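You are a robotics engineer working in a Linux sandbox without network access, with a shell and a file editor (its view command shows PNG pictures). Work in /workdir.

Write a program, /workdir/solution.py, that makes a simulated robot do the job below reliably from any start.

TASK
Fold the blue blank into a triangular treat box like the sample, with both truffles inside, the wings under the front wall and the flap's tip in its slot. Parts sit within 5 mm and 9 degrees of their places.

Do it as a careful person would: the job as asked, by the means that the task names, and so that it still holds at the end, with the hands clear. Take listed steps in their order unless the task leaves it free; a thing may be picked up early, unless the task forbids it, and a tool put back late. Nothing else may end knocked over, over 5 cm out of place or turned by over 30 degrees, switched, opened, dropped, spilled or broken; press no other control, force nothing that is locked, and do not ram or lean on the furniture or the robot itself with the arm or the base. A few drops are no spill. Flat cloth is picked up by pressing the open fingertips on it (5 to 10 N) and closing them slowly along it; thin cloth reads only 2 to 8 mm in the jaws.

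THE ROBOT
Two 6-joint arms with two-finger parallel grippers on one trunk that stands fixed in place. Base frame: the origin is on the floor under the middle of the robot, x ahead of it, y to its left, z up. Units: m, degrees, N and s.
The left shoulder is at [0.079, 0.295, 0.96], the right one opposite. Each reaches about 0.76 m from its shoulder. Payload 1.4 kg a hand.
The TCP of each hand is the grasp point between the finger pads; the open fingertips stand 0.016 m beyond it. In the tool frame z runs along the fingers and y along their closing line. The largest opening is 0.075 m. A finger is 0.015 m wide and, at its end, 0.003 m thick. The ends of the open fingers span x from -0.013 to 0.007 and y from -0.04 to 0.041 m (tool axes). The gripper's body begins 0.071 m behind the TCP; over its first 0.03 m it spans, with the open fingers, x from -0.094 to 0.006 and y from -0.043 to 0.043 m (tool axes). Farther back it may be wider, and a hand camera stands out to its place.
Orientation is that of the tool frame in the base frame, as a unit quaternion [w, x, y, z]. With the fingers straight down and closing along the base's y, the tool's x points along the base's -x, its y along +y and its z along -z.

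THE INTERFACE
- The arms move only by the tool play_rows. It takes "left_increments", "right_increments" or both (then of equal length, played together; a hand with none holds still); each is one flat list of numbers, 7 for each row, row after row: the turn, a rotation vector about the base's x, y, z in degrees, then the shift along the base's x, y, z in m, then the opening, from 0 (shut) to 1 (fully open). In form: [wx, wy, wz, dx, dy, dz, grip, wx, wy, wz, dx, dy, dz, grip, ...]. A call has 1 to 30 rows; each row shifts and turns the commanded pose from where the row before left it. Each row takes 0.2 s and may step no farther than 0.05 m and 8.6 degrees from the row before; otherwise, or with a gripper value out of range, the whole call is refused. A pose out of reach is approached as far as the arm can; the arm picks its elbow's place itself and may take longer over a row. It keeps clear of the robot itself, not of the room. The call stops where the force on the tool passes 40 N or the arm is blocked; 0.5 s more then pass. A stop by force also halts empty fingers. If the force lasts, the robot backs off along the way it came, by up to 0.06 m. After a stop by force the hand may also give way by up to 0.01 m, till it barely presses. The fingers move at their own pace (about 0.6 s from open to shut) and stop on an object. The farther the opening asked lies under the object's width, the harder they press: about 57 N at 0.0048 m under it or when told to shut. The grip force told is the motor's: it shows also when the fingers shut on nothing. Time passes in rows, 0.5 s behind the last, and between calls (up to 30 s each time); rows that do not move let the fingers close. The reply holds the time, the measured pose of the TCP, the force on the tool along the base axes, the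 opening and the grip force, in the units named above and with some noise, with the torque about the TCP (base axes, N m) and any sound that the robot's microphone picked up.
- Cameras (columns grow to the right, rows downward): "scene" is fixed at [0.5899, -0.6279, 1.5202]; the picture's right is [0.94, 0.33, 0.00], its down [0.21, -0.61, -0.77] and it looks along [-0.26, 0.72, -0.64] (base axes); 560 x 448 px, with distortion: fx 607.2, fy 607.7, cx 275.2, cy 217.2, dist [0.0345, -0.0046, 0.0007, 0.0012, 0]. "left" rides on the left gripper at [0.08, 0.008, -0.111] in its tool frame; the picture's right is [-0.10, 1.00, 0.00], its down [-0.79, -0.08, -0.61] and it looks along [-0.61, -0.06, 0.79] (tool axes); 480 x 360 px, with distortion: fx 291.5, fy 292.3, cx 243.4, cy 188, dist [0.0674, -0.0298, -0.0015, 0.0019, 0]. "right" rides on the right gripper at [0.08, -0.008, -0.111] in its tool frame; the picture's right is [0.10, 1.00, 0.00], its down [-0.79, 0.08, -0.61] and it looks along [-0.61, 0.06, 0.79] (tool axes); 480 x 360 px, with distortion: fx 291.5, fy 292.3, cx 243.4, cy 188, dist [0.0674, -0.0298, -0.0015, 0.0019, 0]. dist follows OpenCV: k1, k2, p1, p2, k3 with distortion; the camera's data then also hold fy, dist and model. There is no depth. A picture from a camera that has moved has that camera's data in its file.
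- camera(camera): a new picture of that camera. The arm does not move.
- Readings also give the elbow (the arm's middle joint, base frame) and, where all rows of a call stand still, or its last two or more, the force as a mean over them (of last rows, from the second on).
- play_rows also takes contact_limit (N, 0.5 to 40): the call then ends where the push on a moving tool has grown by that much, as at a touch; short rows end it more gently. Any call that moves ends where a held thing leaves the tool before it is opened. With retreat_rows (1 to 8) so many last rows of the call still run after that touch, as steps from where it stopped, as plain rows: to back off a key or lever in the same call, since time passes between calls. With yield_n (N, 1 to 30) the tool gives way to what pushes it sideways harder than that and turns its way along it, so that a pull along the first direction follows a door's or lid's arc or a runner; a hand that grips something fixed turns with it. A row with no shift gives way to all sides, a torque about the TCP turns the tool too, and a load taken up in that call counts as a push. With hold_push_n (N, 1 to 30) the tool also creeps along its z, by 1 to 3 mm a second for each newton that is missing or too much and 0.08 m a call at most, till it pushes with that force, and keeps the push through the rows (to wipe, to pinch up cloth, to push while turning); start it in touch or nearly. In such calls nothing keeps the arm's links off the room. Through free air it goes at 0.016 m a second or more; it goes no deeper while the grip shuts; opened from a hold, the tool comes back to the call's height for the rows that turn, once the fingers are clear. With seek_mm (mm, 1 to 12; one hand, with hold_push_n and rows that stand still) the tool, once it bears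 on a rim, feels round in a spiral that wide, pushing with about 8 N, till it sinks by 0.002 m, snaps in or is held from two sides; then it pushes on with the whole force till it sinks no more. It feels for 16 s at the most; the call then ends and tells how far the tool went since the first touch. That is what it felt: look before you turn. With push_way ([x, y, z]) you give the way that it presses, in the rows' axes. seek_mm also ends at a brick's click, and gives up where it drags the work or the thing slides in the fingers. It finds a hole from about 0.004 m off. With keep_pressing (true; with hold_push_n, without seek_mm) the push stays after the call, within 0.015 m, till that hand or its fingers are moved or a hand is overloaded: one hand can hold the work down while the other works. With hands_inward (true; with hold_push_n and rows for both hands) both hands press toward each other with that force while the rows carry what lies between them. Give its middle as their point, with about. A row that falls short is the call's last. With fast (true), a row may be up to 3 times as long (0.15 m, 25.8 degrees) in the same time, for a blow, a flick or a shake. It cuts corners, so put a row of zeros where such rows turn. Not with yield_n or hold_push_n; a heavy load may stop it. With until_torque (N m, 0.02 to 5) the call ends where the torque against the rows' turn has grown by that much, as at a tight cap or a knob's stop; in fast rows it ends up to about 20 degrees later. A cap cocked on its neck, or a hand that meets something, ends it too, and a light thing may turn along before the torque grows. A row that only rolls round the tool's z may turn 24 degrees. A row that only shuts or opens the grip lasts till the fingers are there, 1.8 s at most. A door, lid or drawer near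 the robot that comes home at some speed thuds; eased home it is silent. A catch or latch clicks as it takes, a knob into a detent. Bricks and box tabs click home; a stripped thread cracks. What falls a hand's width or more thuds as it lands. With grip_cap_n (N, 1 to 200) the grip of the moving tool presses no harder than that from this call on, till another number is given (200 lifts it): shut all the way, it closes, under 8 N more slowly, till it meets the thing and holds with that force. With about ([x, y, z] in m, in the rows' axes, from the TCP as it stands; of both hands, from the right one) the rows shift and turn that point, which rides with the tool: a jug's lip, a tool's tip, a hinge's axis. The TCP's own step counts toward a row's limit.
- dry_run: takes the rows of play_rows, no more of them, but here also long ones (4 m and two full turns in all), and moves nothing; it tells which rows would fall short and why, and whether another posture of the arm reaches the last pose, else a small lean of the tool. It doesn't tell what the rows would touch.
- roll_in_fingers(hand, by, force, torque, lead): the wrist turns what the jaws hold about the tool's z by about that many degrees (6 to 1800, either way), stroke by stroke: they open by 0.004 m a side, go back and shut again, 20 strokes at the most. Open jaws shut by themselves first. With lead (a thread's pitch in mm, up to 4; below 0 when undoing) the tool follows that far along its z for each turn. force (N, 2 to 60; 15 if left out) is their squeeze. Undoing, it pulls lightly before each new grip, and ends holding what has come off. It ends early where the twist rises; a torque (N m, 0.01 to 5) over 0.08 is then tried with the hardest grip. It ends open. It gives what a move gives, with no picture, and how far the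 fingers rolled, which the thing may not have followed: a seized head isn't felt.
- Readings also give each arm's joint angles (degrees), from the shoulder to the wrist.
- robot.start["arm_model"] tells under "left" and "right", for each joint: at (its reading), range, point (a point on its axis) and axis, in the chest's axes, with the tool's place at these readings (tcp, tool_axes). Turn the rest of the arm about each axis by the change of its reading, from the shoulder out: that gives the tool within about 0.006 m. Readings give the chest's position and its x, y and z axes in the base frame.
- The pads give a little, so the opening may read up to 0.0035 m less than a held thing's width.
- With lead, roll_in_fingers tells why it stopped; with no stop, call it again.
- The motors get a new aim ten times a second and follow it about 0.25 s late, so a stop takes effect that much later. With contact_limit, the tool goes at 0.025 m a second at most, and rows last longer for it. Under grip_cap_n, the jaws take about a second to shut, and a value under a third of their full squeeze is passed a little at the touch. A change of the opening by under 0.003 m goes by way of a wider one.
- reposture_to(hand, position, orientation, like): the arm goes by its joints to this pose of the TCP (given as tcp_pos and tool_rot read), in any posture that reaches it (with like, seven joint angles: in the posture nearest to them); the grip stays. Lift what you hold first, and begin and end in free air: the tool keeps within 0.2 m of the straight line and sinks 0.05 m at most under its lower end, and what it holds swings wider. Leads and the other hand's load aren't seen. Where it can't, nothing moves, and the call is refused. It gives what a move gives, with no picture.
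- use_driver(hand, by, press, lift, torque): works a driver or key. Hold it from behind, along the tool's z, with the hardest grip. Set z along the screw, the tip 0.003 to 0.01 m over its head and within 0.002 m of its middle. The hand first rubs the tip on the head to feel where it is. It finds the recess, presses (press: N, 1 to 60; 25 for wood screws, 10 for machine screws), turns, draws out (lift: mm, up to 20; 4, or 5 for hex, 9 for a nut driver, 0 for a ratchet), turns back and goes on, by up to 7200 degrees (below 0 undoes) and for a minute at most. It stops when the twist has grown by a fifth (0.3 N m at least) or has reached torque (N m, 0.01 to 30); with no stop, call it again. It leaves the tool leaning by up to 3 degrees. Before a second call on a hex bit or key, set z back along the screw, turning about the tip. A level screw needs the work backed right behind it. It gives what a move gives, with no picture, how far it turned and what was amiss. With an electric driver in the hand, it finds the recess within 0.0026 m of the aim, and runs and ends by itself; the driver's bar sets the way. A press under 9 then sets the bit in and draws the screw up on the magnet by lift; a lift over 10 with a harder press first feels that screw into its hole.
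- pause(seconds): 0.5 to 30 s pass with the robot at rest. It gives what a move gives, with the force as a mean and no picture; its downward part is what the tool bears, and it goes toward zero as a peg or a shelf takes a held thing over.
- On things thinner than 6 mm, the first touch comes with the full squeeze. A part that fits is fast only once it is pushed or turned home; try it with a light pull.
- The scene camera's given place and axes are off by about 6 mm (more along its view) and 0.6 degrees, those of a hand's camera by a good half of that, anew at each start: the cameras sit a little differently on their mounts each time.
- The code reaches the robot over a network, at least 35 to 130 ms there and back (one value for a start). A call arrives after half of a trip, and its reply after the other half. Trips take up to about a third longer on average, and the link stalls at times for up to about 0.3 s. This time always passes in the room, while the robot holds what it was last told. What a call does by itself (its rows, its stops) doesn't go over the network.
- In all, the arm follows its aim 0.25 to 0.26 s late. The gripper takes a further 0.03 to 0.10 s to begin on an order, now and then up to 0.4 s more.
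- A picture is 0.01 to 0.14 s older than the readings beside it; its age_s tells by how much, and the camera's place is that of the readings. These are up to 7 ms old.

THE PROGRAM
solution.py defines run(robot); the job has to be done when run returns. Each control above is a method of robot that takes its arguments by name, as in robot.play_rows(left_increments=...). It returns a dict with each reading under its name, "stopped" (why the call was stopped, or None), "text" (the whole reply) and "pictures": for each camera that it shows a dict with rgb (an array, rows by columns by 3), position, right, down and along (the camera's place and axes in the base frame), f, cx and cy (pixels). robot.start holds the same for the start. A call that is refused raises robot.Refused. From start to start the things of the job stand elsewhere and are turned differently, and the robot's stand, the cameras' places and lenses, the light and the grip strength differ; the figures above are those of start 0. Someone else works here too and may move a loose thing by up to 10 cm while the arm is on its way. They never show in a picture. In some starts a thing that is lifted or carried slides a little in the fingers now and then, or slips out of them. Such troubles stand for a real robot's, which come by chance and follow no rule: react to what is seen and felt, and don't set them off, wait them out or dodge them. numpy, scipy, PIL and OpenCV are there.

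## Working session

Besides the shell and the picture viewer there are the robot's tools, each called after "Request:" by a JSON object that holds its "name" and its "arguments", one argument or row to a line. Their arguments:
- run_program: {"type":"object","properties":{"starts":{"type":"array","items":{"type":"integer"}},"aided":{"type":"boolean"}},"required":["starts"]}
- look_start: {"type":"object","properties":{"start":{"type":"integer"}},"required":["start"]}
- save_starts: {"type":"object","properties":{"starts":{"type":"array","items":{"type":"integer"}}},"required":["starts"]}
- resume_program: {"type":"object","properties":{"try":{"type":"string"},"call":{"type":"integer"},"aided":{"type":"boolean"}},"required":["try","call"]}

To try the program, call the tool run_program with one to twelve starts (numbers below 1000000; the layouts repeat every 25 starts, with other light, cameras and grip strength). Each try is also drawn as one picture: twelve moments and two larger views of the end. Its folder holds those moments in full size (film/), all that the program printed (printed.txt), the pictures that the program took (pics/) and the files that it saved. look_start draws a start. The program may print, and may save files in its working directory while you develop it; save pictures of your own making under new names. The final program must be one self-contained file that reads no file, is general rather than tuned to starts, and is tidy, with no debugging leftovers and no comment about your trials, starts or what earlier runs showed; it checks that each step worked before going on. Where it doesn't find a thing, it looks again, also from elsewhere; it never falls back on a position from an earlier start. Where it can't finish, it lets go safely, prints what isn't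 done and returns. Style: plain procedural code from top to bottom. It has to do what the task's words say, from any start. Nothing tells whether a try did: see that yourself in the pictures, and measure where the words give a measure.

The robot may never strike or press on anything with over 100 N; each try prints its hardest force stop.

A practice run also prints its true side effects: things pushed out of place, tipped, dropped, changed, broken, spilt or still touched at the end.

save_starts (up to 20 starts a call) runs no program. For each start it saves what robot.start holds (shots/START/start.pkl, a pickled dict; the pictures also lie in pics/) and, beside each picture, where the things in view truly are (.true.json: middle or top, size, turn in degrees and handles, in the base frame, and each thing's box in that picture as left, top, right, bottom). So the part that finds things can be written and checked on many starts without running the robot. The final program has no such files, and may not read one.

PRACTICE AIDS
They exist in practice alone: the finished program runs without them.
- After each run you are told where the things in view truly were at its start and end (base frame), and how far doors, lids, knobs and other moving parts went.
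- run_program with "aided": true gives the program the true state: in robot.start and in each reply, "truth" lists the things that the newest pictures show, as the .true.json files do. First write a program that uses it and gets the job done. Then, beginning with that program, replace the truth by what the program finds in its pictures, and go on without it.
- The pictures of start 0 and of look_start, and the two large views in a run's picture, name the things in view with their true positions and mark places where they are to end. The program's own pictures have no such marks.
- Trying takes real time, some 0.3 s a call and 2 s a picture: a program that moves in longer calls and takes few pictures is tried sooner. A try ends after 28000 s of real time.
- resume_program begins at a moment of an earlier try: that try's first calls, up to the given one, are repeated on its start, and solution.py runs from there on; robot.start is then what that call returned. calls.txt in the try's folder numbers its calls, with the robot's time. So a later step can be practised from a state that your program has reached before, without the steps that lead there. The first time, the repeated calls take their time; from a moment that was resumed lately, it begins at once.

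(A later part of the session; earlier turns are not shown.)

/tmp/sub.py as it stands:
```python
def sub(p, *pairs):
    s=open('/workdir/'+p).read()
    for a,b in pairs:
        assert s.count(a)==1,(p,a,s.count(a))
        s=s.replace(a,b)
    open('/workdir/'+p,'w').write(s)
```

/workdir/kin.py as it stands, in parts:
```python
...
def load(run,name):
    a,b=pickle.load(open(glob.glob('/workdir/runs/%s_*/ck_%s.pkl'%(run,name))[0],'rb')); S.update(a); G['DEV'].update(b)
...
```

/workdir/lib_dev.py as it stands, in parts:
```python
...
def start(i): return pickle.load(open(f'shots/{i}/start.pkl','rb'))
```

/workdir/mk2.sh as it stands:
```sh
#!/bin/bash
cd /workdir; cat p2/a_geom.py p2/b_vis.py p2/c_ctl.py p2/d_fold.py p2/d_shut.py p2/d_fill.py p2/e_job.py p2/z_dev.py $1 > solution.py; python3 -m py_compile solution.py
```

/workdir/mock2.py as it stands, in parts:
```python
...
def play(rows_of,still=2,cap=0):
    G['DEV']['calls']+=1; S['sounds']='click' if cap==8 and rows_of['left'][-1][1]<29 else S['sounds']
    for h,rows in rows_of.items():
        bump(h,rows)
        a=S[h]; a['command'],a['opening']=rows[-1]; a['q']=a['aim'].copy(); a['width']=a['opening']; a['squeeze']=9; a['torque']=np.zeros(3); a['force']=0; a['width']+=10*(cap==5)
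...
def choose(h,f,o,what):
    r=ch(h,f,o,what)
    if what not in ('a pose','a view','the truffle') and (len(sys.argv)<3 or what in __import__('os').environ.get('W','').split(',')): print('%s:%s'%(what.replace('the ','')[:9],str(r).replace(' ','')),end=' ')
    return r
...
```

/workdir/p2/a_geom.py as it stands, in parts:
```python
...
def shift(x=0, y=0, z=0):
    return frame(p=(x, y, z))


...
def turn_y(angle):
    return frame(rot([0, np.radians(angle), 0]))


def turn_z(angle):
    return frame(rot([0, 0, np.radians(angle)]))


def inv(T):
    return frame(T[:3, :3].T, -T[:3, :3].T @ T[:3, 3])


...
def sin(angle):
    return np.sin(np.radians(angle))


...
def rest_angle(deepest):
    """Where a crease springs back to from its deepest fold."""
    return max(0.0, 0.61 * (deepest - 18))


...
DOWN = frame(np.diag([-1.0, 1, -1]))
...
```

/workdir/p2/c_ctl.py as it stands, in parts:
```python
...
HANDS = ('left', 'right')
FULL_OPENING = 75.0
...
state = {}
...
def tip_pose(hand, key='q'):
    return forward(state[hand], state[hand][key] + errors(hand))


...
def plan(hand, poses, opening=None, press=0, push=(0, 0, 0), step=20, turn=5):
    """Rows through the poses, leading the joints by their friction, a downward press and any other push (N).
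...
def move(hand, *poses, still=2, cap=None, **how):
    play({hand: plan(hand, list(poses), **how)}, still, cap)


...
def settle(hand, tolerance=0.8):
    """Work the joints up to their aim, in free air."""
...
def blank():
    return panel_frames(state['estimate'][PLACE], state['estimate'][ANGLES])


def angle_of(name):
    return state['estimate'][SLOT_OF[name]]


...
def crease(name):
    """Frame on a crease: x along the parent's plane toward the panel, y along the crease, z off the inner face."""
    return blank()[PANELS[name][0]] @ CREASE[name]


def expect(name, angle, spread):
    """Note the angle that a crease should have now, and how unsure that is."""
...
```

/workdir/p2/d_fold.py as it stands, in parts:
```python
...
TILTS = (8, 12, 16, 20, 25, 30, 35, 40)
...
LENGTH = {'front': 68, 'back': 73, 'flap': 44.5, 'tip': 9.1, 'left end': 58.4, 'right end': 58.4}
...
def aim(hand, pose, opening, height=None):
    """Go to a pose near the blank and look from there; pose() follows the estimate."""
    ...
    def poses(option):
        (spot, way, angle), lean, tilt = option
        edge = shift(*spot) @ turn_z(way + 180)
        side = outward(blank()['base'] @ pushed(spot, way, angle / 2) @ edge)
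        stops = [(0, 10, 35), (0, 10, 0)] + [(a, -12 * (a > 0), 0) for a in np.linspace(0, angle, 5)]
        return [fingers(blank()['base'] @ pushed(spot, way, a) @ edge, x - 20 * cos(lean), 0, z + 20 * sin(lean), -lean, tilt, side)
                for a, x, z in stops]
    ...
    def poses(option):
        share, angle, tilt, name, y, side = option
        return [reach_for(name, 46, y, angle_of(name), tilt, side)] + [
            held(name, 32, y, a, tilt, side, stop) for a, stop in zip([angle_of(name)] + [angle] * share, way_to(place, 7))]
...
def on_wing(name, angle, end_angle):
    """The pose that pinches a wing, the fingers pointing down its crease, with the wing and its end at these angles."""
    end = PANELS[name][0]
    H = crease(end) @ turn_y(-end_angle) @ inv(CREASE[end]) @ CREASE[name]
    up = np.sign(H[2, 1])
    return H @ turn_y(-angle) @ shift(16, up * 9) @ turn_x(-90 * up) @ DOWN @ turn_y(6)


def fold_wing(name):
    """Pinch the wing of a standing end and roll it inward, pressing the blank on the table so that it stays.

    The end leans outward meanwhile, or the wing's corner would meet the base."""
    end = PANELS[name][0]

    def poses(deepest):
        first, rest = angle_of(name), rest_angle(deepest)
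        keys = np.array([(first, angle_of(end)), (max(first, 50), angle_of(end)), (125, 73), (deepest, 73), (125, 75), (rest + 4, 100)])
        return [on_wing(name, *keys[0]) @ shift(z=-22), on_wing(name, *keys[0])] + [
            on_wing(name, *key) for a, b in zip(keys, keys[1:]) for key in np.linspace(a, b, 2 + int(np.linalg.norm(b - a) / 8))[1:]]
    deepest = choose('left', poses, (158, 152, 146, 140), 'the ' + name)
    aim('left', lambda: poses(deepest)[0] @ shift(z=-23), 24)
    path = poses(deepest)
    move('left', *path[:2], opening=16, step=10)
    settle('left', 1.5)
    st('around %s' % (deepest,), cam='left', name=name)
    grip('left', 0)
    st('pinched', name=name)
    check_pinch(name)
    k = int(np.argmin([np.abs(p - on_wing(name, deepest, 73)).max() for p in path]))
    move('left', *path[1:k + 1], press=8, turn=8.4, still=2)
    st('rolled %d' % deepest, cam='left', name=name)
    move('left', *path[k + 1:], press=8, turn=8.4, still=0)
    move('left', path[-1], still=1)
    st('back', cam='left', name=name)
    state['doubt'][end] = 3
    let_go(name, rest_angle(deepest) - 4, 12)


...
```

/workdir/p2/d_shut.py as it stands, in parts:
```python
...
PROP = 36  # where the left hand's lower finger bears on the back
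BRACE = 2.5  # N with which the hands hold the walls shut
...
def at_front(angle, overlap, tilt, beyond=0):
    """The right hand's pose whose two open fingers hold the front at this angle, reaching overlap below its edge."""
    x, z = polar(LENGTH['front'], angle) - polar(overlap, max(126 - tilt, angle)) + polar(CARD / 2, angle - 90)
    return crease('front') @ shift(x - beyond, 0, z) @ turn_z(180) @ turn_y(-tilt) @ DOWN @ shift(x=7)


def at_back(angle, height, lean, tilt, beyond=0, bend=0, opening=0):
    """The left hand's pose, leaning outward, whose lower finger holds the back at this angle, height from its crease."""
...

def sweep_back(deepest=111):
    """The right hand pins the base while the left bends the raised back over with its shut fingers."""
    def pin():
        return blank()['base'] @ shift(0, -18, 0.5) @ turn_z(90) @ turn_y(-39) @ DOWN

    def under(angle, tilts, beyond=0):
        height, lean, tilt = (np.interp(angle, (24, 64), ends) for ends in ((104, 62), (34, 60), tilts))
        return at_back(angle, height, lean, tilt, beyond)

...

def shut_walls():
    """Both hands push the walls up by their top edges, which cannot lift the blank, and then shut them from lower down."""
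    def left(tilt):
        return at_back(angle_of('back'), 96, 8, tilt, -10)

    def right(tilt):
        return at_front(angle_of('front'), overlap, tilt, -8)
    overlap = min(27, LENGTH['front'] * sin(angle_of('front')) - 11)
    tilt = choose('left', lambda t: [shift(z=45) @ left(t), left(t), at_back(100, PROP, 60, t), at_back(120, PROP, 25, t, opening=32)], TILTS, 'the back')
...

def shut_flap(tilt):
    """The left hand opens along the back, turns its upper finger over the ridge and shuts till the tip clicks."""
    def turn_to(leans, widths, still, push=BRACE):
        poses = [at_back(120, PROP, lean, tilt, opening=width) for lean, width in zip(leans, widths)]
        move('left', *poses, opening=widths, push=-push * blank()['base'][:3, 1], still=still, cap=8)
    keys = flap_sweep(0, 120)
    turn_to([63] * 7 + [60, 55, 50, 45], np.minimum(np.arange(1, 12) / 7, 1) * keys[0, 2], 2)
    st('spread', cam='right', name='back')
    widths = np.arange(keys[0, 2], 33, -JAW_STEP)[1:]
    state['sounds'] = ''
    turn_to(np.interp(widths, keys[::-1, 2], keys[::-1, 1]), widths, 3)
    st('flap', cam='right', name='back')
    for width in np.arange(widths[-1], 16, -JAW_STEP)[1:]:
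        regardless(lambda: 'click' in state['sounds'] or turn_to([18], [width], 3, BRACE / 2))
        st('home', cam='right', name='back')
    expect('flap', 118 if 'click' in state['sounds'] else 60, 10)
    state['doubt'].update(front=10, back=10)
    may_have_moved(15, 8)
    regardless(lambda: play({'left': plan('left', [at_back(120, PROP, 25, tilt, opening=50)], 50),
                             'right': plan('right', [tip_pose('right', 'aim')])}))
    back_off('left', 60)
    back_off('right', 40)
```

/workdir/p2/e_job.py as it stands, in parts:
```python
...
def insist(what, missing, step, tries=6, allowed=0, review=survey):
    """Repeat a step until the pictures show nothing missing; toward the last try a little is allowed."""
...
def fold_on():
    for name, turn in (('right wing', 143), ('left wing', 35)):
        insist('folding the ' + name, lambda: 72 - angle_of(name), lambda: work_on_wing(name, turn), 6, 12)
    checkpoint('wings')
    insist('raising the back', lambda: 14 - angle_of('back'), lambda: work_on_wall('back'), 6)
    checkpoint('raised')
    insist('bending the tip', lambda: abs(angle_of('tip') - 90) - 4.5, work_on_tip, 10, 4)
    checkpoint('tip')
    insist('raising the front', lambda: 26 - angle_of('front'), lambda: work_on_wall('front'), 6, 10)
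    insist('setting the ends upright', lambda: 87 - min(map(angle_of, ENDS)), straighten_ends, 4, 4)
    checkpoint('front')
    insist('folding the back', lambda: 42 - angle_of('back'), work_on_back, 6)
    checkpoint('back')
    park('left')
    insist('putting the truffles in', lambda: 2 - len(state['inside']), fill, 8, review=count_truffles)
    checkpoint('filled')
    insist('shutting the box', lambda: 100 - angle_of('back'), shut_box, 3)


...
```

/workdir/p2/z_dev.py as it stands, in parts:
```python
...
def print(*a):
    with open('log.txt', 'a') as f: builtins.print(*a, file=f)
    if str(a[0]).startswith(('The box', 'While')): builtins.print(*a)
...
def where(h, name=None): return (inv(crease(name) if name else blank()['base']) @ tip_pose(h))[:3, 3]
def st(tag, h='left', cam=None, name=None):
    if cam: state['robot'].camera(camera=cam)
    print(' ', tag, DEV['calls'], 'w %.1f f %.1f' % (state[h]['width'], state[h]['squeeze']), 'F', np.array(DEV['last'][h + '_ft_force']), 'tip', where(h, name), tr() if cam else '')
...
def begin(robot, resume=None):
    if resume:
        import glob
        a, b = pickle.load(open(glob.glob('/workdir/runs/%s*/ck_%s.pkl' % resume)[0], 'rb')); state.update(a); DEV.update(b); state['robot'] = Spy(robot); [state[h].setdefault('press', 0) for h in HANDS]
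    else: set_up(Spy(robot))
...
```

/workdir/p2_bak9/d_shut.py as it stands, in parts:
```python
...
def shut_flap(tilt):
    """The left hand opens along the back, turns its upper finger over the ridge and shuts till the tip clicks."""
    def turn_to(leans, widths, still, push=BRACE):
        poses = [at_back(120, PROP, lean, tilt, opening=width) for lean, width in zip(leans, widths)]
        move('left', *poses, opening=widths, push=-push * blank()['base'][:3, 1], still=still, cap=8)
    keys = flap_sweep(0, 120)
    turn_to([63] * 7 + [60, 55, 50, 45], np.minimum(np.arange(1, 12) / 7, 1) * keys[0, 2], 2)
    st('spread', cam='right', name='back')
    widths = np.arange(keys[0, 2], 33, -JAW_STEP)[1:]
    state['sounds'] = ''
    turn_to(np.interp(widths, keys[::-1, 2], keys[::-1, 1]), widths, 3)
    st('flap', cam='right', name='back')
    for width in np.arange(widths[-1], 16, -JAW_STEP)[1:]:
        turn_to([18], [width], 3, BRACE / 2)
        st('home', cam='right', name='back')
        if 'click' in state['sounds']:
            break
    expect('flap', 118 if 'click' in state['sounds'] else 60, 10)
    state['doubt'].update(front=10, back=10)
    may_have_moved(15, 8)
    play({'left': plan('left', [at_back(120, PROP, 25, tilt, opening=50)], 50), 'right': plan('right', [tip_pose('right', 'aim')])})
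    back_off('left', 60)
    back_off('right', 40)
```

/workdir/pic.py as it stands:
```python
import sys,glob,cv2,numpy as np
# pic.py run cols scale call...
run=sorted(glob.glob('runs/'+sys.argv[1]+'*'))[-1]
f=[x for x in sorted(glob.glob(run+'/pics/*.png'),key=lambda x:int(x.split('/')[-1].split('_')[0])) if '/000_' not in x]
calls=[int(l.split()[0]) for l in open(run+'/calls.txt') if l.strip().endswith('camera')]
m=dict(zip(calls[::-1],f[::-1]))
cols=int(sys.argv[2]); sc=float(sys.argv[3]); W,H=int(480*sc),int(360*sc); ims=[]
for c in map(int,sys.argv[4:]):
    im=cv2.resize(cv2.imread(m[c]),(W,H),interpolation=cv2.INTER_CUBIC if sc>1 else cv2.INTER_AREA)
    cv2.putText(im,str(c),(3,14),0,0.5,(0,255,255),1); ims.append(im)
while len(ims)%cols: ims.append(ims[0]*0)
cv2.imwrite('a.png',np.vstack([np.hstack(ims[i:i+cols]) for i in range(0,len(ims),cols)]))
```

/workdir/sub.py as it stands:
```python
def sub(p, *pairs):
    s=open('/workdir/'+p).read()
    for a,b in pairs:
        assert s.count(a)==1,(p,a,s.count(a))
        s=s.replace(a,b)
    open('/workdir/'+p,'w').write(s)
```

View /workdir/b.png

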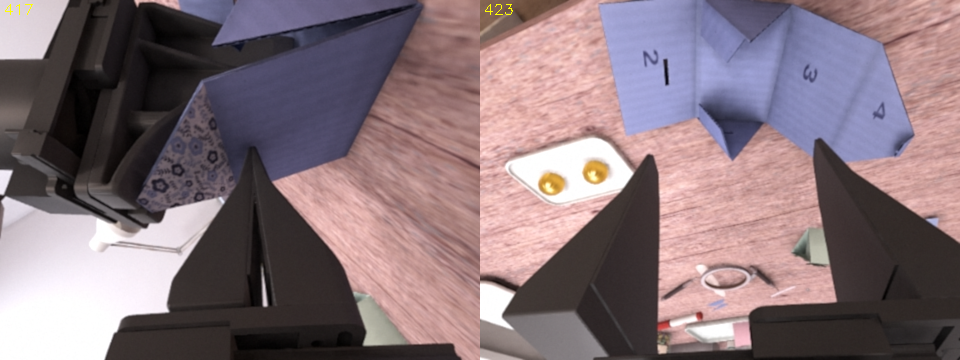

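View /workdir/a.png

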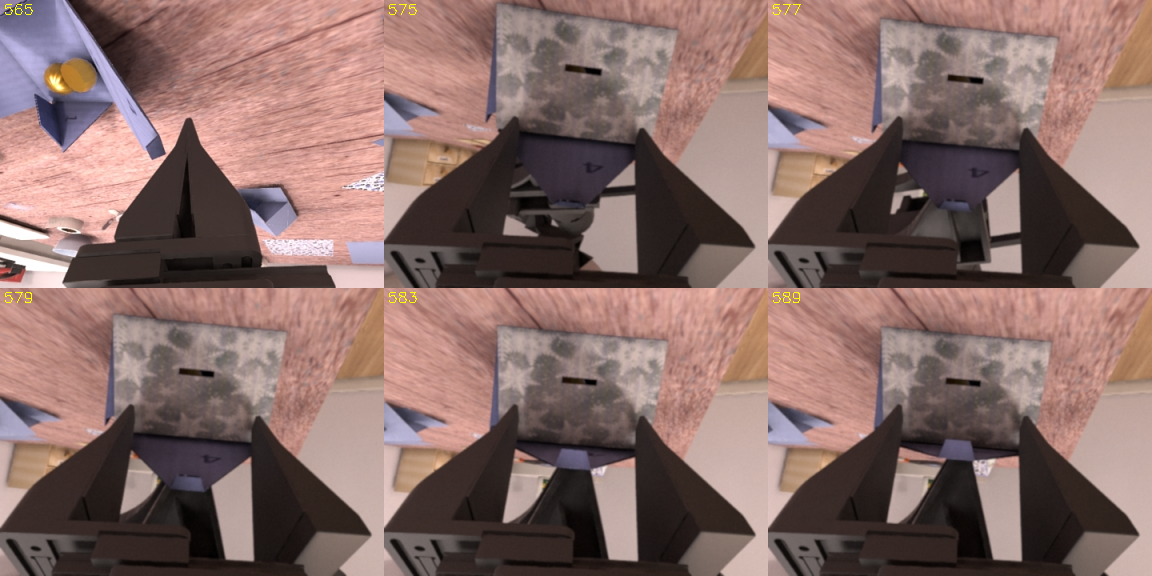

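```bash
cd /workdir; for d in runs/076_start{6,7,9,11,12} runs/078_start5 runs/081_start*; do echo -n "${d#runs/} "; grep -E '^  pushed' $d/log.txt | sed -n '5p' | sed -E 's/ +/ /g; s/pushed L (\[[^]]*\]) \[[^]]*\] R \[[^]]*\] ([0-9]+) w .* tip (\[[^]]*\]) (T [-0-9]+ [-0-9]+ [-0-9]+).*/L \1 R \3 @\2/' | tr '\n' ' '; grep -E '^  (flap|home|spread)' $d/log.txt | head -7| sed -E 's/^  ([a-z]+) [0-9]+ w ([0-9]+)[0-9.]* f ([0-9.]+) .*tip \[ *([-0-9.]+) +[-0-9.]+ +([-0-9.]+) *\].*T [-0-9]+ [-0-9]+ [-0-9]+(.*)/\2:\3(\4,\5)\6/; s/(front|back|Rwing|Lwing|Lend|Rend|tip)=[0-9]+//g; s/ +/ /g; s/flap=//' | tr '\n' '|'; echo; done; python - <<'E'
import subprocess,re,cv2,numpy as np
ims=[]
for s in (13,14,16,18,20,21,22,15):
    c=[l.split()[1] for l in open('runs/081_start%d/log.txt'%s) if l.startswith('  spread')][0]
    subprocess.run(['python','pic.py','081_start%d'%s,'1','0.6',c]); ims.append(cv2.imread('a.png'))
cv2.imwrite('a.png',np.vstack([np.hstack(ims[:4]),np.hstack(ims[4:])]))
E
```

```text
076_start6  L [-17.6 -6.1 42.1] R [-24.7 -0.1 39.8] @478 58:0.0(-33.5,55.) t2 27 |34:0.0(-31.6,46.9) 90 |27:0.1(-24.4,44.8) 110|26:0.1(-22.,41.4) 119|26:0.1(-22.,41.4) |26:0.1(-22.,41.4) |26:0.1(-22.,41.4) |
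076_start7  L [-16.3 -2.2 44.7] R [-16.4 0.4 28.5] @469 58:0.0(-38.5,56.3) 27 |34:0.0(-34.2,46.8) 92 |30:0.1(-26.6,44.8) 104|26:0.1(-25.5,42.1) 120|26:0.1(-25.5,42.1) |26:0.1(-25.5,42.1) |26:0.1(-25.5,42.1) |
076_start9  L [-17. -4.9 42.6] R [-15.7 -0.6 27.5] @696 58:0.0(-42.,61.2) 24 |32:0.0(-33.,54.6) 70 |29:0.1(-27.5,47.) 96 |26:0.3(-27.3,46.4) 104 |23:0.7(-27.2,46.1) 114|20:7.4(-26.5,46.) 120|20:7.4(-26.5,46.) |
076_start11  L [-20.7 2.3 37.2] R [-20.4 -0.9 42.5] @502 58:0.1(-39.7,58.8) 27|33:0.1(-34.4,47.8) 92 |30:0.1(-28.1,41.7) 117|30:0.1(-28.1,41.7) |30:0.1(-28.1,41.7) |30:0.1(-28.1,41.7) |30:0.1(-28.1,41.7) |
076_start12  L [-22. -3.8 40.5] R [-22.8 2.8 49.4] @525 58:0.0(-39.9,59.) 23|33:0.1(-39.7,53.4) 71|30:0.1(-30.1,51.1) 88|25:0.0(-28.,48.4) 102|23:0.7(-25.8,46.7) 114|20:7.8(-25.6,46.3) 120|20:7.8(-25.6,46.3) |
078_start5  L [-22.2 -7.6 52.3] R [-26.4 2.1 46.6] @512 58:0.0(-40.9,62.8) 21 |33:0.0(-36.1,54.1) 75|30:0.0(-30.2,48.4) 95|26:1.7(-28.8,48.2) 104|22:1.2(-28.1,47.2) 115 |31:0.0(-24.4,46.8) 121|31:0.0(-24.4,46.8) |
081_start13  L [-24.5 -1.8 46.6] R [-22.5 4.7 48.3] @540 58:0.0(-41.2,58.6) 24|33:0.0(-37.,45.7) 96|30:0.1(-28.8,41.1) 118|30:0.1(-28.8,41.1) |30:0.1(-28.8,41.1) |30:0.1(-28.8,41.1) |30:0.1(-28.8,41.1) |
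081_start14  L [-20.9 -0. 40.3] R [-22.7 2.2 45.6] @516 58:0.0(-37.5,57.3) 22|33:0.0(-38.8,48.1) 90|30:0.0(-31.2,46.1) 107|26:0.7(-30.4,43.8) 113|29:7.0(-27.1,39.3) 121 |29:7.0(-27.1,39.3) |29:7.0(-27.1,39.3) |
081_start15  L [-22.4 2.1 40.8] R [-25.3 -1.2 51.1] @575 57:0.0(-28.3,50.9) -0 |32:0.2(-33.7,59.7) 14|30:0.6(-34.4,57.3) 30|26:0.8(-35.9,57.) 36|23:1.1(-36.4,57.) 41|19:1.6(-38.3,57.5) 42|16:1.5(-39.,57.7) |
081_start16  L [-18.1 -3.1 43.9] R [-21. 3.9 39.2] @479 57:0.1(-35.8,53.9) t1 26 |33:0.1(-37.6,45.) 102|30:0.1(-31.8,41.7) 118|30:0.1(-31.8,41.7) |30:0.1(-31.8,41.7) |30:0.1(-31.8,41.7) |30:0.1(-31.8,41.7) |
081_start18  L [-26. 3. 36.9] R [-20.8 -1.4 40.3] @593 58:0.1(-43.,57.4) 24|33:0.0(-34.7,48.7) 87 |30:0.0(-27.7,46.4) 103|27:4.6(-26.6,41.1) 118|27:4.6(-26.6,41.1) |27:4.6(-26.6,41.1) |27:4.6(-26.6,41.1) |
081_start20  L [-20.2 0.8 37. ] R [-23.6 0.6 45.9] @492 58:0.1(-40.9,58.3) 23|33:0.1(-36.4,49.9) 83|30:0.1(-28.8,47.4) 101|26:3.1(-27.7,41.8) 118|26:3.1(-27.7,41.8) |26:3.1(-27.7,41.8) |26:3.1(-27.7,41.8) |
081_start21  L [-21.5 3.8 39.8] R [-24.1 1.7 48. ] @480 58:0.0(-30.6,54.3) 18|32:0.0(-38.5,45.) 101|29:0.1(-30.4,41.2) 118|29:0.1(-30.4,41.2) |29:0.1(-30.4,41.2) |29:0.1(-30.4,41.2) |29:0.1(-30.4,41.2) |
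081_start22  L [-21. -1.2 49.4] R [-24.1 4. 38.7] @499 58:0.1(-39.4,58.3) 26 |33:0.1(-33.2,47.6) 91|31:0.2(-26.3,43.9) 118|31:0.2(-26.3,43.9) |31:0.2(-26.3,43.9) |31:0.2(-26.3,43.9) |31:0.2(-26.3,43.9) |
```

View /workdir/a.png

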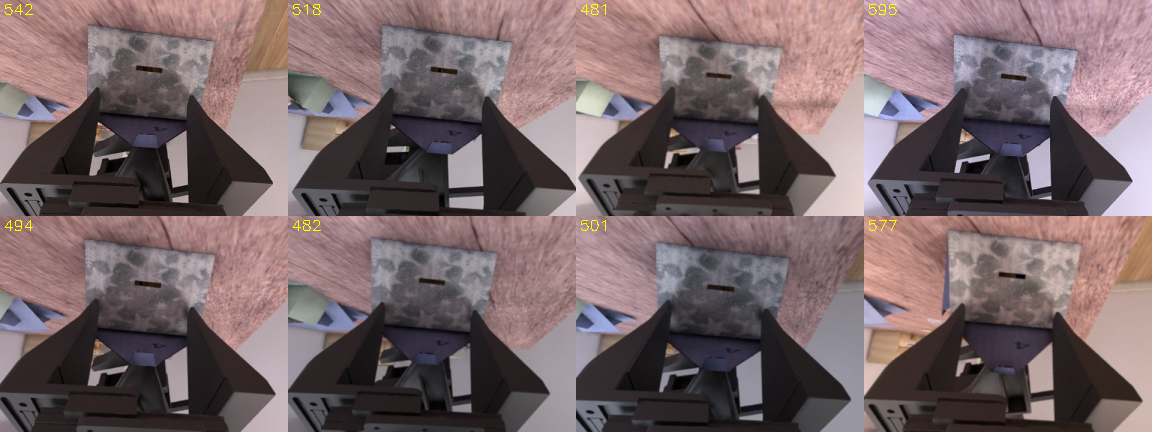

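```bash
cd /workdir; awk '/CHECKPOINT ends/{p=1} /CHECKPOINT wings/{p=0} p' runs/081_start18/log.txt | cut -c1-175 | sed -n '1,12p;26,62p'; echo; sed -n '/CHECKPOINT filled/,$p' runs/081_start16/log.txt | head -8 | cut -c1-170; grep -E '^(44[4-9]|45[0-3]) ' runs/081_start16/forces.txt | cut -c1-150; echo; grep -E '^(3[3-9]) ' runs/081_start21/forces.txt | cut -c1-150; grep -B6 -A2 'STOP 38' runs/081_start21/log.txt | cut -c1-170
```

```text
CHECKPOINT ends 157
Ll 159 True 115/120 b1.8  j [ 1.4 -0.2  0.2] [509  12  50] T 512 13 51  
  around 165 w 24.0 f 0.0 F [1.  0.4 1. ] tip [  0.8 -15.5  27.9] T 512 13 51 
folding the right wing: the fingers did not get around the left end
Ll 170 True 132/133 b1.6  j [-4.3 -0.5  0.3] [512  15  51] T 512 13 51  
Ll 172 True 108/109 b2.0  j [ 3.9  0.6 -0.7] [510  15  50] T 512 13 51  
  around 178 w 23.8 f 0.0 F [-3.7  2.7  2.5] tip [ -1.5 -11.1  32.6] T 512 13 51 
  pinched 180 w 0.5 f 49.4 F [ 1.9 -0.5  3.5] tip [ -1.4 -10.8  32.4] T 513 14 51 
Ll 184 True 126/126 b1.8  j [-6.2 -7.4 -0.7] [473  41 108] T 474 39 108  
Ll 186 True 146/150 b1.8  j [-1.9  0.1  1.6] [472  40 108] T 474 39 108  
Ll 188 True 117/117 b1.8  j [ 1.2 -0.7 -0.7] [472  40 108] T 474 39 108  ERR flap-4
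  around 158 191 w 15.8 f 0.0 F [1.7 0.  2.8] tip [15.9 10.   0.3] T 474 39 108 
  rolled 158 226 w 0.5 f 51.5 F [ 2.1 -1.4  6.6] tip [-18.4  -6.9  -9.1] T 482 34 0 Lend=72 Lwing=155
  back 229 w 0.3 f 51.0 F [ 5.8 -2.2  1.3] tip [-0.9 -6.7 16.4] T 482 33 -1 Lend=99 Lwing=95
   !! 230 left hand out of reach, approached as far as the arm can: row 1 (row 1: the arm can't take that pose from this posture; short by 0.0 m and 3.0 degrees)
folding the left wing: the arm was short of its aim
Ll 235 True 138/138 b2.0  j [ 2.2  3.5 -1.1] [481  37  -2] T 482 33 -1 Lend=93 Lwing=83 ERR Lwing-83
Ll 237 True 84/87 b2.2  j [-0.3 -1.8  2.1] [483  35  -2] T 482 33 -1  ERR Lwing-83
  around 243 w 24.0 f 0.1 F [-1.2 -0.4  1.5] tip [ -3.2 -11.3  33.1] T 482 33 -1 
  pinched 245 w 0.5 f 50.9 F [-6.9  4.5  0.5] tip [ -0.9 -11.3  32.8] T 482 34 -1 
Ll 249 True 83/89 b1.4 x2 j [-6.3  0.2 -0.5] [486  39   3] T 486 35 4  ERR Lwing-80
Ll 251 True 131/131 b2.2  j [1.1 1.7 0. ] [485  39   3] T 486 35 4  ERR Lwing-80
Ll 253 True 85/86 b1.7  j [-0.7  0.4 -0.3] [485  39   3] T 486 35 4  ERR Lwing-80
  around 158 259 w 15.8 f 0.0 F [ 1.1  0.4 -2.9] tip [17.1 -8.8 -1.6] T 486 35 4 
  pinched 260 w 0.0 f 39.6 F [-1.   1.2 -1.7] tip [16.9 -9.1 -2.7] 
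folding the left wing: the fingers missed the left wing
Ll 265 True 135/135 b1.9  j [ 0.6 -0.3 -0.2] [485  39   3] T 486 35 4  ERR flap-4 Lwing-81
Ll 267 True 87/87 b1.9  j [-1.8 -0.6  0.1] [485  39   3] T 486 35 4  ERR Lwing-83
  around 158 270 w 16.0 f 0.0 F [-0.1  0.3  1.8] tip [15.6 -9.3 -0.4] T 486 35 4 
  pinched 271 w 0.0 f 39.3 F [-0.6  0.6  2.7] tip [15.4 -8.9 -0.7] 
folding the left wing: the fingers missed the left wing
Ll 276 True 137/137 b2.0  j [ 2.1  0.7 -0. ] [484  38   3] T 486 35 4  ERR Lwing-94
Ll 278 True 74/76 b2.0  j [-0.8  0.8 -0.1] [484  38   3] T 486 35 4  ERR Lwing-94
  around 158 284 w 15.8 f 0.1 F [ 0.8  0.4 -2. ] tip [15.5 -7.7 -4.7] T 486 35 4 
  pinched 285 w 0.0 f 38.9 F [-0.3 -0.2 -1.7] tip [15.9 -7.7 -4.7] 
folding the left wing: the fingers missed the left wing
Ll 290 True 136/136 b2.2  j [-1.1 -3.1 -0.2] [485  41   3] T 486 35 4  ERR flap-4 Lwing-87
Ll 292 True 82/84 b1.9  j [ 0.8  0.8 -0.2] [485  41   3] T 486 35 4  ERR Lwing-74
  around 158 298 w 16.5 f 0.0 F [-4.6  2.7  0.5] tip [18.8 -9.1  4.8] T 486 35 4 
  pinched 299 w 0.0 f 35.2 F [-5.7  4.6  0.9] tip [18.9 -9.   4.9] 
folding the left wing: the fingers missed the left wing
Ll 304 True 133/133 b2.1  j [ 0.6  1.3 -0. ] [484  40   3] T 486 35 4  ERR flap-4 Lwing-71
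Ll 306 True 94/95 b1.8  j [-1.5 -1.2  0. ] [485  40   3] T 486 35 4  ERR Lwing-68
  around 158 312 w 16.3 f 0.0 F [ 4.9 -2.9 -1.3] tip [14.7 -7.8  4.6] T 486 35 4 
  pinched 313 w 0.0 f 38.0 F [ 7.  -3.8 -0.9] tip [14.7 -8.   4.7] 
folding the left wing: the fingers missed the left wing
Ll 318 True 132/132 b1.9  j [1.9 1.3 0.1] [483  38   3] T 486 35 4  ERR flap-4

CHECKPOINT filled 446
Lr 449 True 136/141 b2.3  j [-0.9  1.1  0.8] [465  82 -27] T 470 69 -28  
   STOP 450 stopped in row 8 (right hand): the force on the tool passed its limit  0.0749 0.1
shutting the box: the arm was stopped in row 8 (right hand): the force on the tool passed its limit at 40 N (the readings are from after the stop); the commanded pose is 
Ll 455 True 187/188 b0.8  j [-2.3 -1.   1.3] [468  82 -27] T 470 69 -28  
Lr 458 True 124/132 b3.5  j [3.7 0.3 0.3] [467  82 -27] T 470 69 -28  
Ll 461 True 95/97 b1.9  j [-1.5  0.8 -0.1] [467  82 -27] T 470 69 -28  
  before 469 w 0.0 f 38.9 F [-5.7  2.6 -0.1] tip [90.3 -2.6 73.9] T 470 69 -28 
444 r F [-0.1  0.5 -2.2] q [33.4 58.  59.  46.2 75.2 56.4] p [460.9  57.3 819.5] w 0.0323 
445 r F [-1.  -1.2 -3. ] q [41.4 53.7 46.2 67.2 89.4  0.2] p [430.4  29.1 889.9] w 0.0749 
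447 l F [-5.  -0.8 -1.3] q [-19.   16.4  90.8  71.1  89.5   4. ] p [354.  396.8 956.7] w 0.0749 
448 r F [3.2 1.9 1.4] q [ 31.8  18.9 111.5  11.9  70.6 -22.8] p [416.2 -32.9 884.6] w 0.0749 
450 r F [-2.  -0.5  4. ] q [ 31.9  36.3 117.2  -7.1  70.6 -22.1] p [409.5 -36.1 761. ] w 0.0749 stopped in row 8 (right hand): the force
451 r F [-2.   0.   9.7] q [ 31.8  36.3 117.7  -8.   70.6 -22.1] p [409.9 -36.8 760.5] w 0.0749 
452 r F [ 3.5  2.9 -1.8] q [ 29.4  25.8 124.1  -2.9  69.4 -24.2] p [392.3 -65.1 796.2] w 0.0749 
453 r F [-0.9  2.3 -2.8] q [-22.1  16.7  92.2  73.9  90.    0.4] p [ 330.2 -409.4  952.7] w 0.0749 

33 l F [1.4 0.7 1.6] q [26.6 43.5 92.1 31.4 88.6 -7.6] p [443.2 109.8 774.8] w 0.064 
34 l F [-2.4  1.2  1.7] q [26.6 43.5 92.  31.  88.3 -7.6] p [444.4 108.4 775.2] w 0.064 
35 l F [0.4 0.5 1.4] q [26.5 43.5 92.1 31.1 88.4 -7.7] p [444.6 110.  774.5] w 0.064 
36 l F [-1.9  1.   1.6] q [26.6 43.5 92.1 31.3 88.4 -7.7] p [443.1 109.4 774.3] w 0.064 
37 l F [-2.8  1.5 24.9] q [26.8 44.7 92.3 31.  88.6 -7.8] p [439.5 110.6 764.8] w 0.064 
38 l F [-0.6  1.2  4.7] q [26.8 44.4 92.1 31.1 89.  -7.8] p [441.5 110.6 768.1] w 0.06 stopped in row 1 (left hand): the force 
39 l F [0.3 0.1 4. ] q [27.  44.4 92.1 31.1 88.9 -7.8] p [440.9 109.5 768. ] w 0.07 
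  down -0.5 -0.05 23 w 64.0 f 0.1 F [ 0.4  0.4 22.2] tip [29.3  2.  -2.3] 
  caught 24 w 55.2 f 6.4 F [-1.5  1.  22.9] tip [28.8  2.3 -2.3] 
  leaned 26 w 47.6 f 0.0 F [-2.1 -1.5 21.4] tip [10.6  2.7 16.5] T 482 182 57 
Ll 30 True 155/156 b1.8  j [ 1.7  1.7 -0.4] [477 182  57] T 482 182 57  
Ll 32 True 112/112 b1.8  j [ 1.4 -0.2  0.4] [475 182  57] T 482 182 57  
  down -0.5 0.05 37 w 64.0 f 0.1 F [-2.8  1.5 24.9] tip [29.4  0.9 -2.8] 
   STOP 38 stopped in row 1 (left hand): the force on the tool passed its limit a 0.06 0.0
folding the ends: the arm was stopped in row 1 (left hand): the force on the tool passed its limit at 40 N (the readings are from after the stop); the commanded pose is n
Ll 43 True 157/158 b1.8  j [-3.5 -1.8  0.6] [476 185  57] T 482 182 57  
```

```bash
cd /workdir; grep -E '^(22[1-9]|23[0-2]) ' runs/081_start18/forces.txt | cut -c1-150; python - <<'E'
import pickle,numpy as np
s=pickle.load(open('shots/18/start.pkl','rb')); print(s['arm_model']['left']['range'])
E
grep -h 'out of reach' runs/07[4-9]*/log.txt runs/08*/log.txt | cut -c1-170; sed -n '/CHECKPOINT filled/,$p' runs/081_start18/log.txt | head -12 | cut -c1-170;  sed -n '/CHECKPOINT found/,/CHECKPOINT ends/p' runs/081_start15/log.txt | grep -B4 -A3 -E '^folding' | cut -c1-170
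```

```text
221 l F [ 1.6 -0.2  1.9] q [ 34.6  46.1  76.6  43.2  69.9 -47.2] p [438.9   6.2 820.3] w 0.016 
222 l F [ 0.4 -0.7  2.5] q [ 34.3  46.6  76.9  43.2  70.1 -47.3] p [438.2  10.5 814.7] w 0.016 
224 l F [ 2.7 -1.7  4.8] q [ 34.2  46.6  77.   43.1  70.1 -47.3] p [438.   10.8 814.2] w 0.0003 
225 l F [ 2.1 -1.4  6.6] q [ 19.5  38.5 116.   -1.   63.   90.2] p [430.6  46.8 789.7] w 0.0005 
227 l F [-5.5  0.8  7.9] q [21.3 74.  38.5 70.7 57.1 27.2] p [461.1  28.1 794.3] w 0.0003 
228 l F [ 5.8 -2.2  1.3] q [21.2 73.9 38.2 71.4 56.2 25.9] p [460.7  28.6 798. ] w 0.0003 
230 l F [-6.4  1.2  0. ] q [21.2 74.  38.1 71.7 56.1 26. ] p [459.5  28.6 797.6] w 0.0143 
231 l F [-9.   2.1  0.7] q [21.  74.2 33.7 74.  56.1 25.7] p [468.6  26.5 814. ] w 0.0243 
232 l F [ 9.5 -3.3 -1.3] q [17.4 64.8 46.7 67.7 54.7 21.3] p [476.6  55.3 837.8] w 0.0243 
[[-148.0, 173.0], [-88.0, 118.0], [0.0, 0.0], [2.0, 175.0], [-88.0, 88.0], [2.0, 178.0], [-118.0, 118.0]]
   !! 75 left hand out of reach, approached as far as the arm can: row 1 (row 1: the arm can't take that pose from this posture; short by 0.0 m and 3.0 degrees)
   !! 230 left hand out of reach, approached as far as the arm can: row 1 (row 1: the arm can't take that pose from this posture; short by 0.0 m and 3.0 degrees)
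CHECKPOINT filled 559
Lr 562 False 100/134 b8.0 x2 j [0. 0. 0.] [491  38 -24] T 493 35 -28  ERR front-8 back+14
shutting the box: the blank is not where it was
Ll 567 True 188/188 b0.9  j [1.6 1.  0.1] [489  36 -28] T 493 35 -28  
Lr 570 True 144/151 b3.9  j [ 0.5 -1.7 -2.2] [488  35 -28] T 493 35 -28  
Ll 573 True 102/103 b1.7  j [0.1 0.8 0.5] [488  35 -28] T 493 35 -28  
  before 583 w 0.0 f 34.6 F [0.6 0.2 1.4] tip [90.1 -0.  69.1] T 493 35 -28 
  pushed L [ 7.7  7.6 86.9] [ 8.9  0.  96.2] R [57.1 -0.  16.4] 585 w 75.0 f 0.1 F [-1.6 -1.8 -1.1] tip [58.7 -3.  13.9] T 492 43 -27 front=30 back=89 flap=2
  pushed L [-0.3  1.2 62.9] [-3.6  0.  69.9] R [47.4 -0.  26.7] 587 w 75.0 f 0.0 F [-0.1 -2.3 -3.2] tip [49.6 -1.7 23.6] T 495 46 -27 t1 front=37 back=102
  pushed L [-7.9 -0.7 48.9] [-7.7  0.  44.4] R [24.1 -0.  32.9] 589 w 75.0 f 0.0 F [-6.7 -4.7  3.2] tip [21.7  0.2 39.4] T 503 56 -27 front=54 back=121
  pushed L [-15.9   0.3  43.2] [-11.1   0.   34.3] R [-1.2 -0.  35.8] 591 w 75.0 f 0.1 F [-5.6 -4.4  1.6] tip [-6.9 -0.7 41.5] T 498 47 -27 front=91
  pushed L [-26.    3.   36.9] [-17.4   0.   31.6] R [-14.6  -0.   31.2] 593 w 75.0 f 0.0 F [-6.9 -6.1  1.9] tip [-20.8  -1.4  40.3] T 490 36 -27 front=120 flap=-2 Rwing=
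  folded 104 w 0.5 f 54.3 F [-9.  -1.9  4.1] tip [-39.8  -3.8  27.6] T 533 152 60 front=1 Lend=144 Lwing=-0
Ll 108 True 120/122 b1.7  j [ 4.5  0.3 -0.4] [521 142  59] T 536 144 60 Lend=76 
Ll 110 True 157/158 b2.0  j [-1.3 -0.3  1.4] [520 142  59] T 536 144 60  
Ll 112 False 85/124 b8.2 x2 j [0. 0. 0.] [520 142  59] T 536 144 60  
folding the ends: the blank is not where it was
Ll 117 True 149/151 b0.7  j [-2.   0.6 -1.8] [522 143  59] T 536 144 60  ERR back+4
Ll 119 True 113/113 b1.9  j [ 2.5 -0.4  0.7] [522 143  59] T 536 144 60  ERR back+6
  around 125 w 24.5 f 0.1 F [ 4.6 -4.4 -2.4] tip [  6.  -11.4  30.7] T 536 144 60 
--
Ll 131 True 116/117 b1.5  j [-12.6   1.6   0.9] [502 169  64] T 517 169 65  ERR back+5
Ll 133 True 155/156 b1.8  j [-1.1  0.2  0.7] [502 169  64] T 517 169 65  ERR back+5
Ll 135 True 119/122 b2.4  j [1.1 1.8 0.1] [503 169  64] T 517 169 65  ERR back+5
  around 141 w 21.5 f 0.2 F [2.3 1.2 3.1] tip [38.1  1.9  8.9] T 517 169 65 
folding the ends: the fingers did not get around the right end
Ll 146 True 149/149 b2.0  j [-0.   0.2 -1.9] [503 169  64] T 517 169 65  ERR back+5
Ll 148 True 122/125 b2.6  j [0.9 0.3 1.1] [503 168  64] T 517 169 65  ERR back+5
  around 154 w 21.7 f 0.1 F [-0.2 -0.1  1.6] tip [42.4 -0.5 10.5] T 517 169 65 
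```

```bash
cd /workdir; python - <<'E'
from sub import sub
s=open('p2/d_shut.py').read()
a=s.index('def shut_walls'); b=s.index('def shut_flap')
s=s[:a]+'''def wall_stages():
    """Rows of: the front's angle and overlap; the back's angle, where the left hand bears on it, its lean; the flap's give; the push.

    Low walls are pushed by their top edges, which cannot lift the blank. If the flap is bent, the front goes in ahead of it."""
    front, back = angle_of('front'), angle_of('back')
    overlap = min(27, LENGTH['front'] * sin(front) - 13)
    if angle_of('flap') < 12:
        stages = [(front, overlap, back, 96, 8, 0, 0), (max(front, 38), overlap, 86, 96, 12, 6, 0),
                  (max(front, 50), overlap, 95, 70, 50, 0, 0.4), (72, 27, 102, 45, 60, 0, 0.9), (100, 27, 110, PROP, 60, 0, 1.5)]
    else:
        stages = [(front, overlap, back, 50, 60, 0, 0), (75, 27, back, 50, 60, 0, 0.4),
                  (95, 27, 88, 45, 60, 0, 0.9), (112, 27, 104, PROP, 60, 0, 1.5)]
    return np.array(stages + [(120, 27, 120, PROP, 60, 0, BRACE)])


def shut_walls():
    """Both hands push the walls shut against each other; gives the left hand's tilt."""
    def left(tilt):
        return at_back(*stages[0, 2:5], tilt, -8 - stages[0, 4] / 4)

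    def right(tilt):
        return at_front(*stages[0, :2], tilt, -8)
    stages = wall_stages()
    tilt = choose('left', lambda t: [shift(z=45) @ left(t), left(t), at_back(100, PROP, 60, t), at_back(120, PROP, 25, t, opening=32)], TILTS, 'the back')
    slant = choose('right', lambda t: [right(t), at_front(120, 27, t, 3)], (42, 45), 'the front')
    aim('right', lambda: shift(z=105) @ right(slant), FULL_OPENING)
    move('right', shift(z=40) @ right(slant), shift(z=10) @ right(slant), step=12)
    aim('left', lambda: shift(z=45) @ left(tilt), 30)
    move('left', shift(z=30) @ left(tilt), left(tilt), opening=0, step=10)
    settle('left', 1.5)
    move('right', right(slant), step=5)
    settle('right', 1.5)
    st('before', cam='left', name='back')
    across, risen = blank()['base'][:3, 1], 0
    for first, last in zip(stages, stages[1:]):
        rows = {hand: [] for hand in HANDS}
        for front, overlap, *back, bend, push in np.linspace(first, last, 7)[1:]:
            rows['right'] += plan('right', [at_front(front, overlap + risen, slant)], push=push * across, step=30, turn=8)
            rows['left'] += plan('left', [at_back(*back, tilt, bend=bend)], push=-push * across, step=30, turn=8)
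        play(rows, still=0)
        risen = np.clip(tip_pose('right')[2, 3] - tip_pose('right', 'aim')[2, 3], 0, 15)
        st('pushed L %s %s R %s' % (where('left', 'back'), (inv(crease('back')) @ tip_pose('left', 'aim'))[:3, 3], (inv(crease('front')) @ tip_pose('right', 'aim'))[:3, 3]), 'right', cam='right', name='front')
    expect('front', rest_angle(120), 15)
    expect('back', rest_angle(130), 15)
    state['doubt']['flap'] = 30
    return tilt


'''+s[b:]
open('p2/d_shut.py','w').write(s)
sub('p2/d_shut.py',
('''    expect('flap', 118 if 'click' in state['sounds'] else 60, 10)
    state['doubt'].update(front=10, back=10)
''','''    if 'click' in state['sounds']:
        for name in ('front', 'back', 'flap'):
            expect(name, 120, 10)
'''),
('''    def pin():
        return blank()['base'] @ shift(0, -18, 0.5) @ turn_z(90) @ turn_y(-39) @ DOWN
''','''    def pin():
        return blank()['base'] @ shift(0, -20, 0.5) @ turn_z(90) @ turn_y(-43) @ DOWN
'''),
('def sweep_back(deepest=111)','def sweep_back(deepest=108)'))
sub('p2/d_fold.py',
('''    k = int(np.argmin([np.abs(p - on_wing(name, deepest, 73)).max() for p in path]))
    move('left', *path[1:k + 1], press=8, turn=8.4, still=2)
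    st('rolled %d' % deepest, cam='left', name=name)
    move('left', *path[k + 1:], press=8, turn=8.4, still=0)
    move('left', path[-1], still=1)
''','''    state['doubt'][name] = 40
    move('left', *path[1:], press=8, turn=8.4)
    st('rolled %d' % deepest, cam='left', name=name)
    expect(name, rest_angle(deepest), 20)
    move('left', *way_back, press=8, turn=8.4, still=0)
    move('left', way_back[-1], still=1)
'''),
('''    def poses(deepest):
        first, rest = angle_of(name), rest_angle(deepest)
        keys = np.array([(first, angle_of(end)), (max(first, 50), angle_of(end)), (125, 73), (deepest, 73), (125, 75), (rest + 4, 100)])
        return [on_wing(name, *keys[0]) @ shift(z=-22), on_wing(name, *keys[0])] + [
            on_wing(name, *key) for a, b in zip(keys, keys[1:]) for key in np.linspace(a, b, 2 + int(np.linalg.norm(b - a) / 8))[1:]]
    deepest = choose('left', poses, (158, 152, 146, 140), 'the ' + name)
    aim('left', lambda: poses(deepest)[0] @ shift(z=-23), 24)
    path = poses(deepest)
''','''    def through(*keys):
        return [on_wing(name, *key) for a, b in zip(keys, keys[1:]) for key in np.linspace(a, b, 2 + int(np.hypot(*np.subtract(b, a)) / 8))[1:]]

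    def there(deepest):
        now = angle_of(name), angle_of(end)
        return [on_wing(name, *now) @ shift(z=-22), on_wing(name, *now)] + through(now, (max(now[0], 50), now[1]), (125, 73), (deepest, 73))

    def back(deepest):
        return through((deepest, 73), (125, 75), (rest_angle(deepest) + 4, 100))
    deepest = choose('left', lambda d: there(d) + back(d), (158, 152, 146, 140), 'the ' + name)
    aim('left', lambda: there(deepest)[0] @ shift(z=-23), 24)
    path, way_back = there(deepest), back(deepest)
'''))
sub('p2/e_job.py',("shut_box, 3)","shut_box, 5)"))
E
cat > e35.py <<'E'
def run(robot):
    begin(robot,('081_start15','filled'))
    insist('shutting the box', lambda: 100 - angle_of('back'), shut_box, 5)
E
./mk2.sh e25.py; python mock2.py 2>&1 | tail -28 | cut -c1-150; ./mk2.sh e35.py
```

```text
# 17 blank:(((25,134.2),-137,32),10,10) blank:(((-50,-90),0,20),10,10) left end:8 right end:8 left end:(142,8) right end:(142,12) left end:8 right end
```

Request:
{"name": "resume_program", "arguments": {
  "try": "runs/081_start15",
  "call": 552,
  "aided": true
}}

```text
start 15: the program ran to its end; ended at 883 s after 39 calls; force stops 0; side effects: none; picture: runs/082_start15/film.png
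truly, at the start (base frame, m): blue box blank middle [0.554, 0.16, 0.751], turned 37.0 degrees; gold truffle middle [0.533, -0.103, 0.764], turned -104.0 degrees; gold truffle middle [0.52, -0.159, 0.764], turned -104.0 degrees; blue box blank tip middle [0.459, 0.284, 0.751], turned to 0.0 degrees (shut 90.0, open 0.0); blue box blank flap middle [0.478, 0.259, 0.751], turned to 0.0 degrees (shut 120.0, open 0.0); blue box blank back middle [0.51, 0.217, 0.751], turned to 0.0 degrees (shut 120.0, open 0.0); blue box blank left end middle [0.498, 0.118, 0.751], turned to 0.0 degrees (shut 90.0, open 0.0); blue box blank left wing middle [0.504, 0.089, 0.751], turned to 0.0 degrees (shut 90.0, open 0.0); blue box blank right end middle [0.608, 0.202, 0.751], turned to 0.0 degrees (shut 90.0, open 0.0); blue box blank front middle [0.595, 0.105, 0.751], turned to 0.0 degrees (shut 120.0, open 0.0); ruler middle [0.52, -0.53, 0.751], turned -10.0 degrees; blue box blank right wing middle [0.635, 0.189, 0.751], turned to 0.0 degrees (shut 90.0, open 0.0); finished sample box middle [0.586, 0.443, 0.782], turned -67.0 degrees; truffle dish middle [0.526, -0.131, 0.754], turned -104.0 degrees
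truly, at the end (base frame, m): blue box blank middle [0.503, 0.158, 0.751], turned -25.0 degrees; blue box blank flap middle [0.499, 0.149, 0.798], turned to 118.2 degrees (shut 120.0, open 0.0); blue box blank front middle [0.496, 0.142, 0.78], turned to 119.3 degrees (shut 120.0, open 0.0); blue box blank back middle [0.51, 0.173, 0.782], turned to 120.6 degrees (shut 120.0, open 0.0); blue box blank left end middle [0.459, 0.179, 0.77], turned to 93.8 degrees (shut 90.0, open 0.0); blue box blank right wing middle [0.536, 0.125, 0.779], turned to 92.6 degrees (shut 90.0, open 0.0); blue box blank right end middle [0.551, 0.136, 0.77], turned to 81.6 degrees (shut 90.0, open 0.0); base of the mint box middle [0.773, 0.143, 0.774], turned to -0.0 degrees (shut 0.0, open 19.0); ruler middle [0.52, -0.53, 0.751], turned -10.0 degrees; truffle dish middle [0.526, -0.131, 0.754], turned -104.0 degrees; right side of the mint box middle [0.777, 0.108, 0.766], turned to 0.0 degrees (shut 0.0, open 19.0); finished sample box middle [0.586, 0.443, 0.782], turned -67.0 degrees; front of the mint box middle [0.796, 0.121, 0.78], turned to -0.0 degrees (shut 0.0, open 19.0); right back gusset of the mint box middle [0.793, 0.098, 0.75], turned to -0.1 degrees (shut 0.0, open 90.0); right front gusset of the mint box middle [0.797, 0.095, 0.767], turned to 0.0 degrees (shut 0.0, open -90.0); taped front base flap of the blue box middle [0.799, 0.211, 0.77], turned to 0.1 degrees (shut 90.0, open 0.0)
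truly, parts that move: blue box blank tip turns from 90 (shut) to 0 (open) degrees: 0 at the start, 0 to 172 on the way, 92.6 at the end; blue box blank flap turns from 120 (shut) to 0 (open) degrees: 0 at the start, -24.3 to 118.2 on the way, 118.2 at the end; blue box blank back turns from 120 (shut) to 0 (open) degrees: 0 at the start, 0 to 120.6 on the way, 120.6 at the end; blue box blank left end turns from 90 (shut) to 0 (open) degrees: 0 at the start, 0 to 166.5 on the way, 93.8 at the end; blue box blank left wing turns from 90 (shut) to 0 (open) degrees: 0 at the start, -4.4 to 154.3 on the way, 86.7 at the end; blue box blank right end turns from 90 (shut) to 0 (open) degrees: 0 at the start, 0 to 166.7 on the way, 81.6 at the end; blue box blank front turns from 120 (shut) to 0 (open) degrees: 0 at the start, 0 to 120.4 on the way, 119.3 at the end; blue box blank right wing turns from 90 (shut) to 0 (open) degrees: 0 at the start, -5.8 to 153.1 on the way, 92.6 at the end
```

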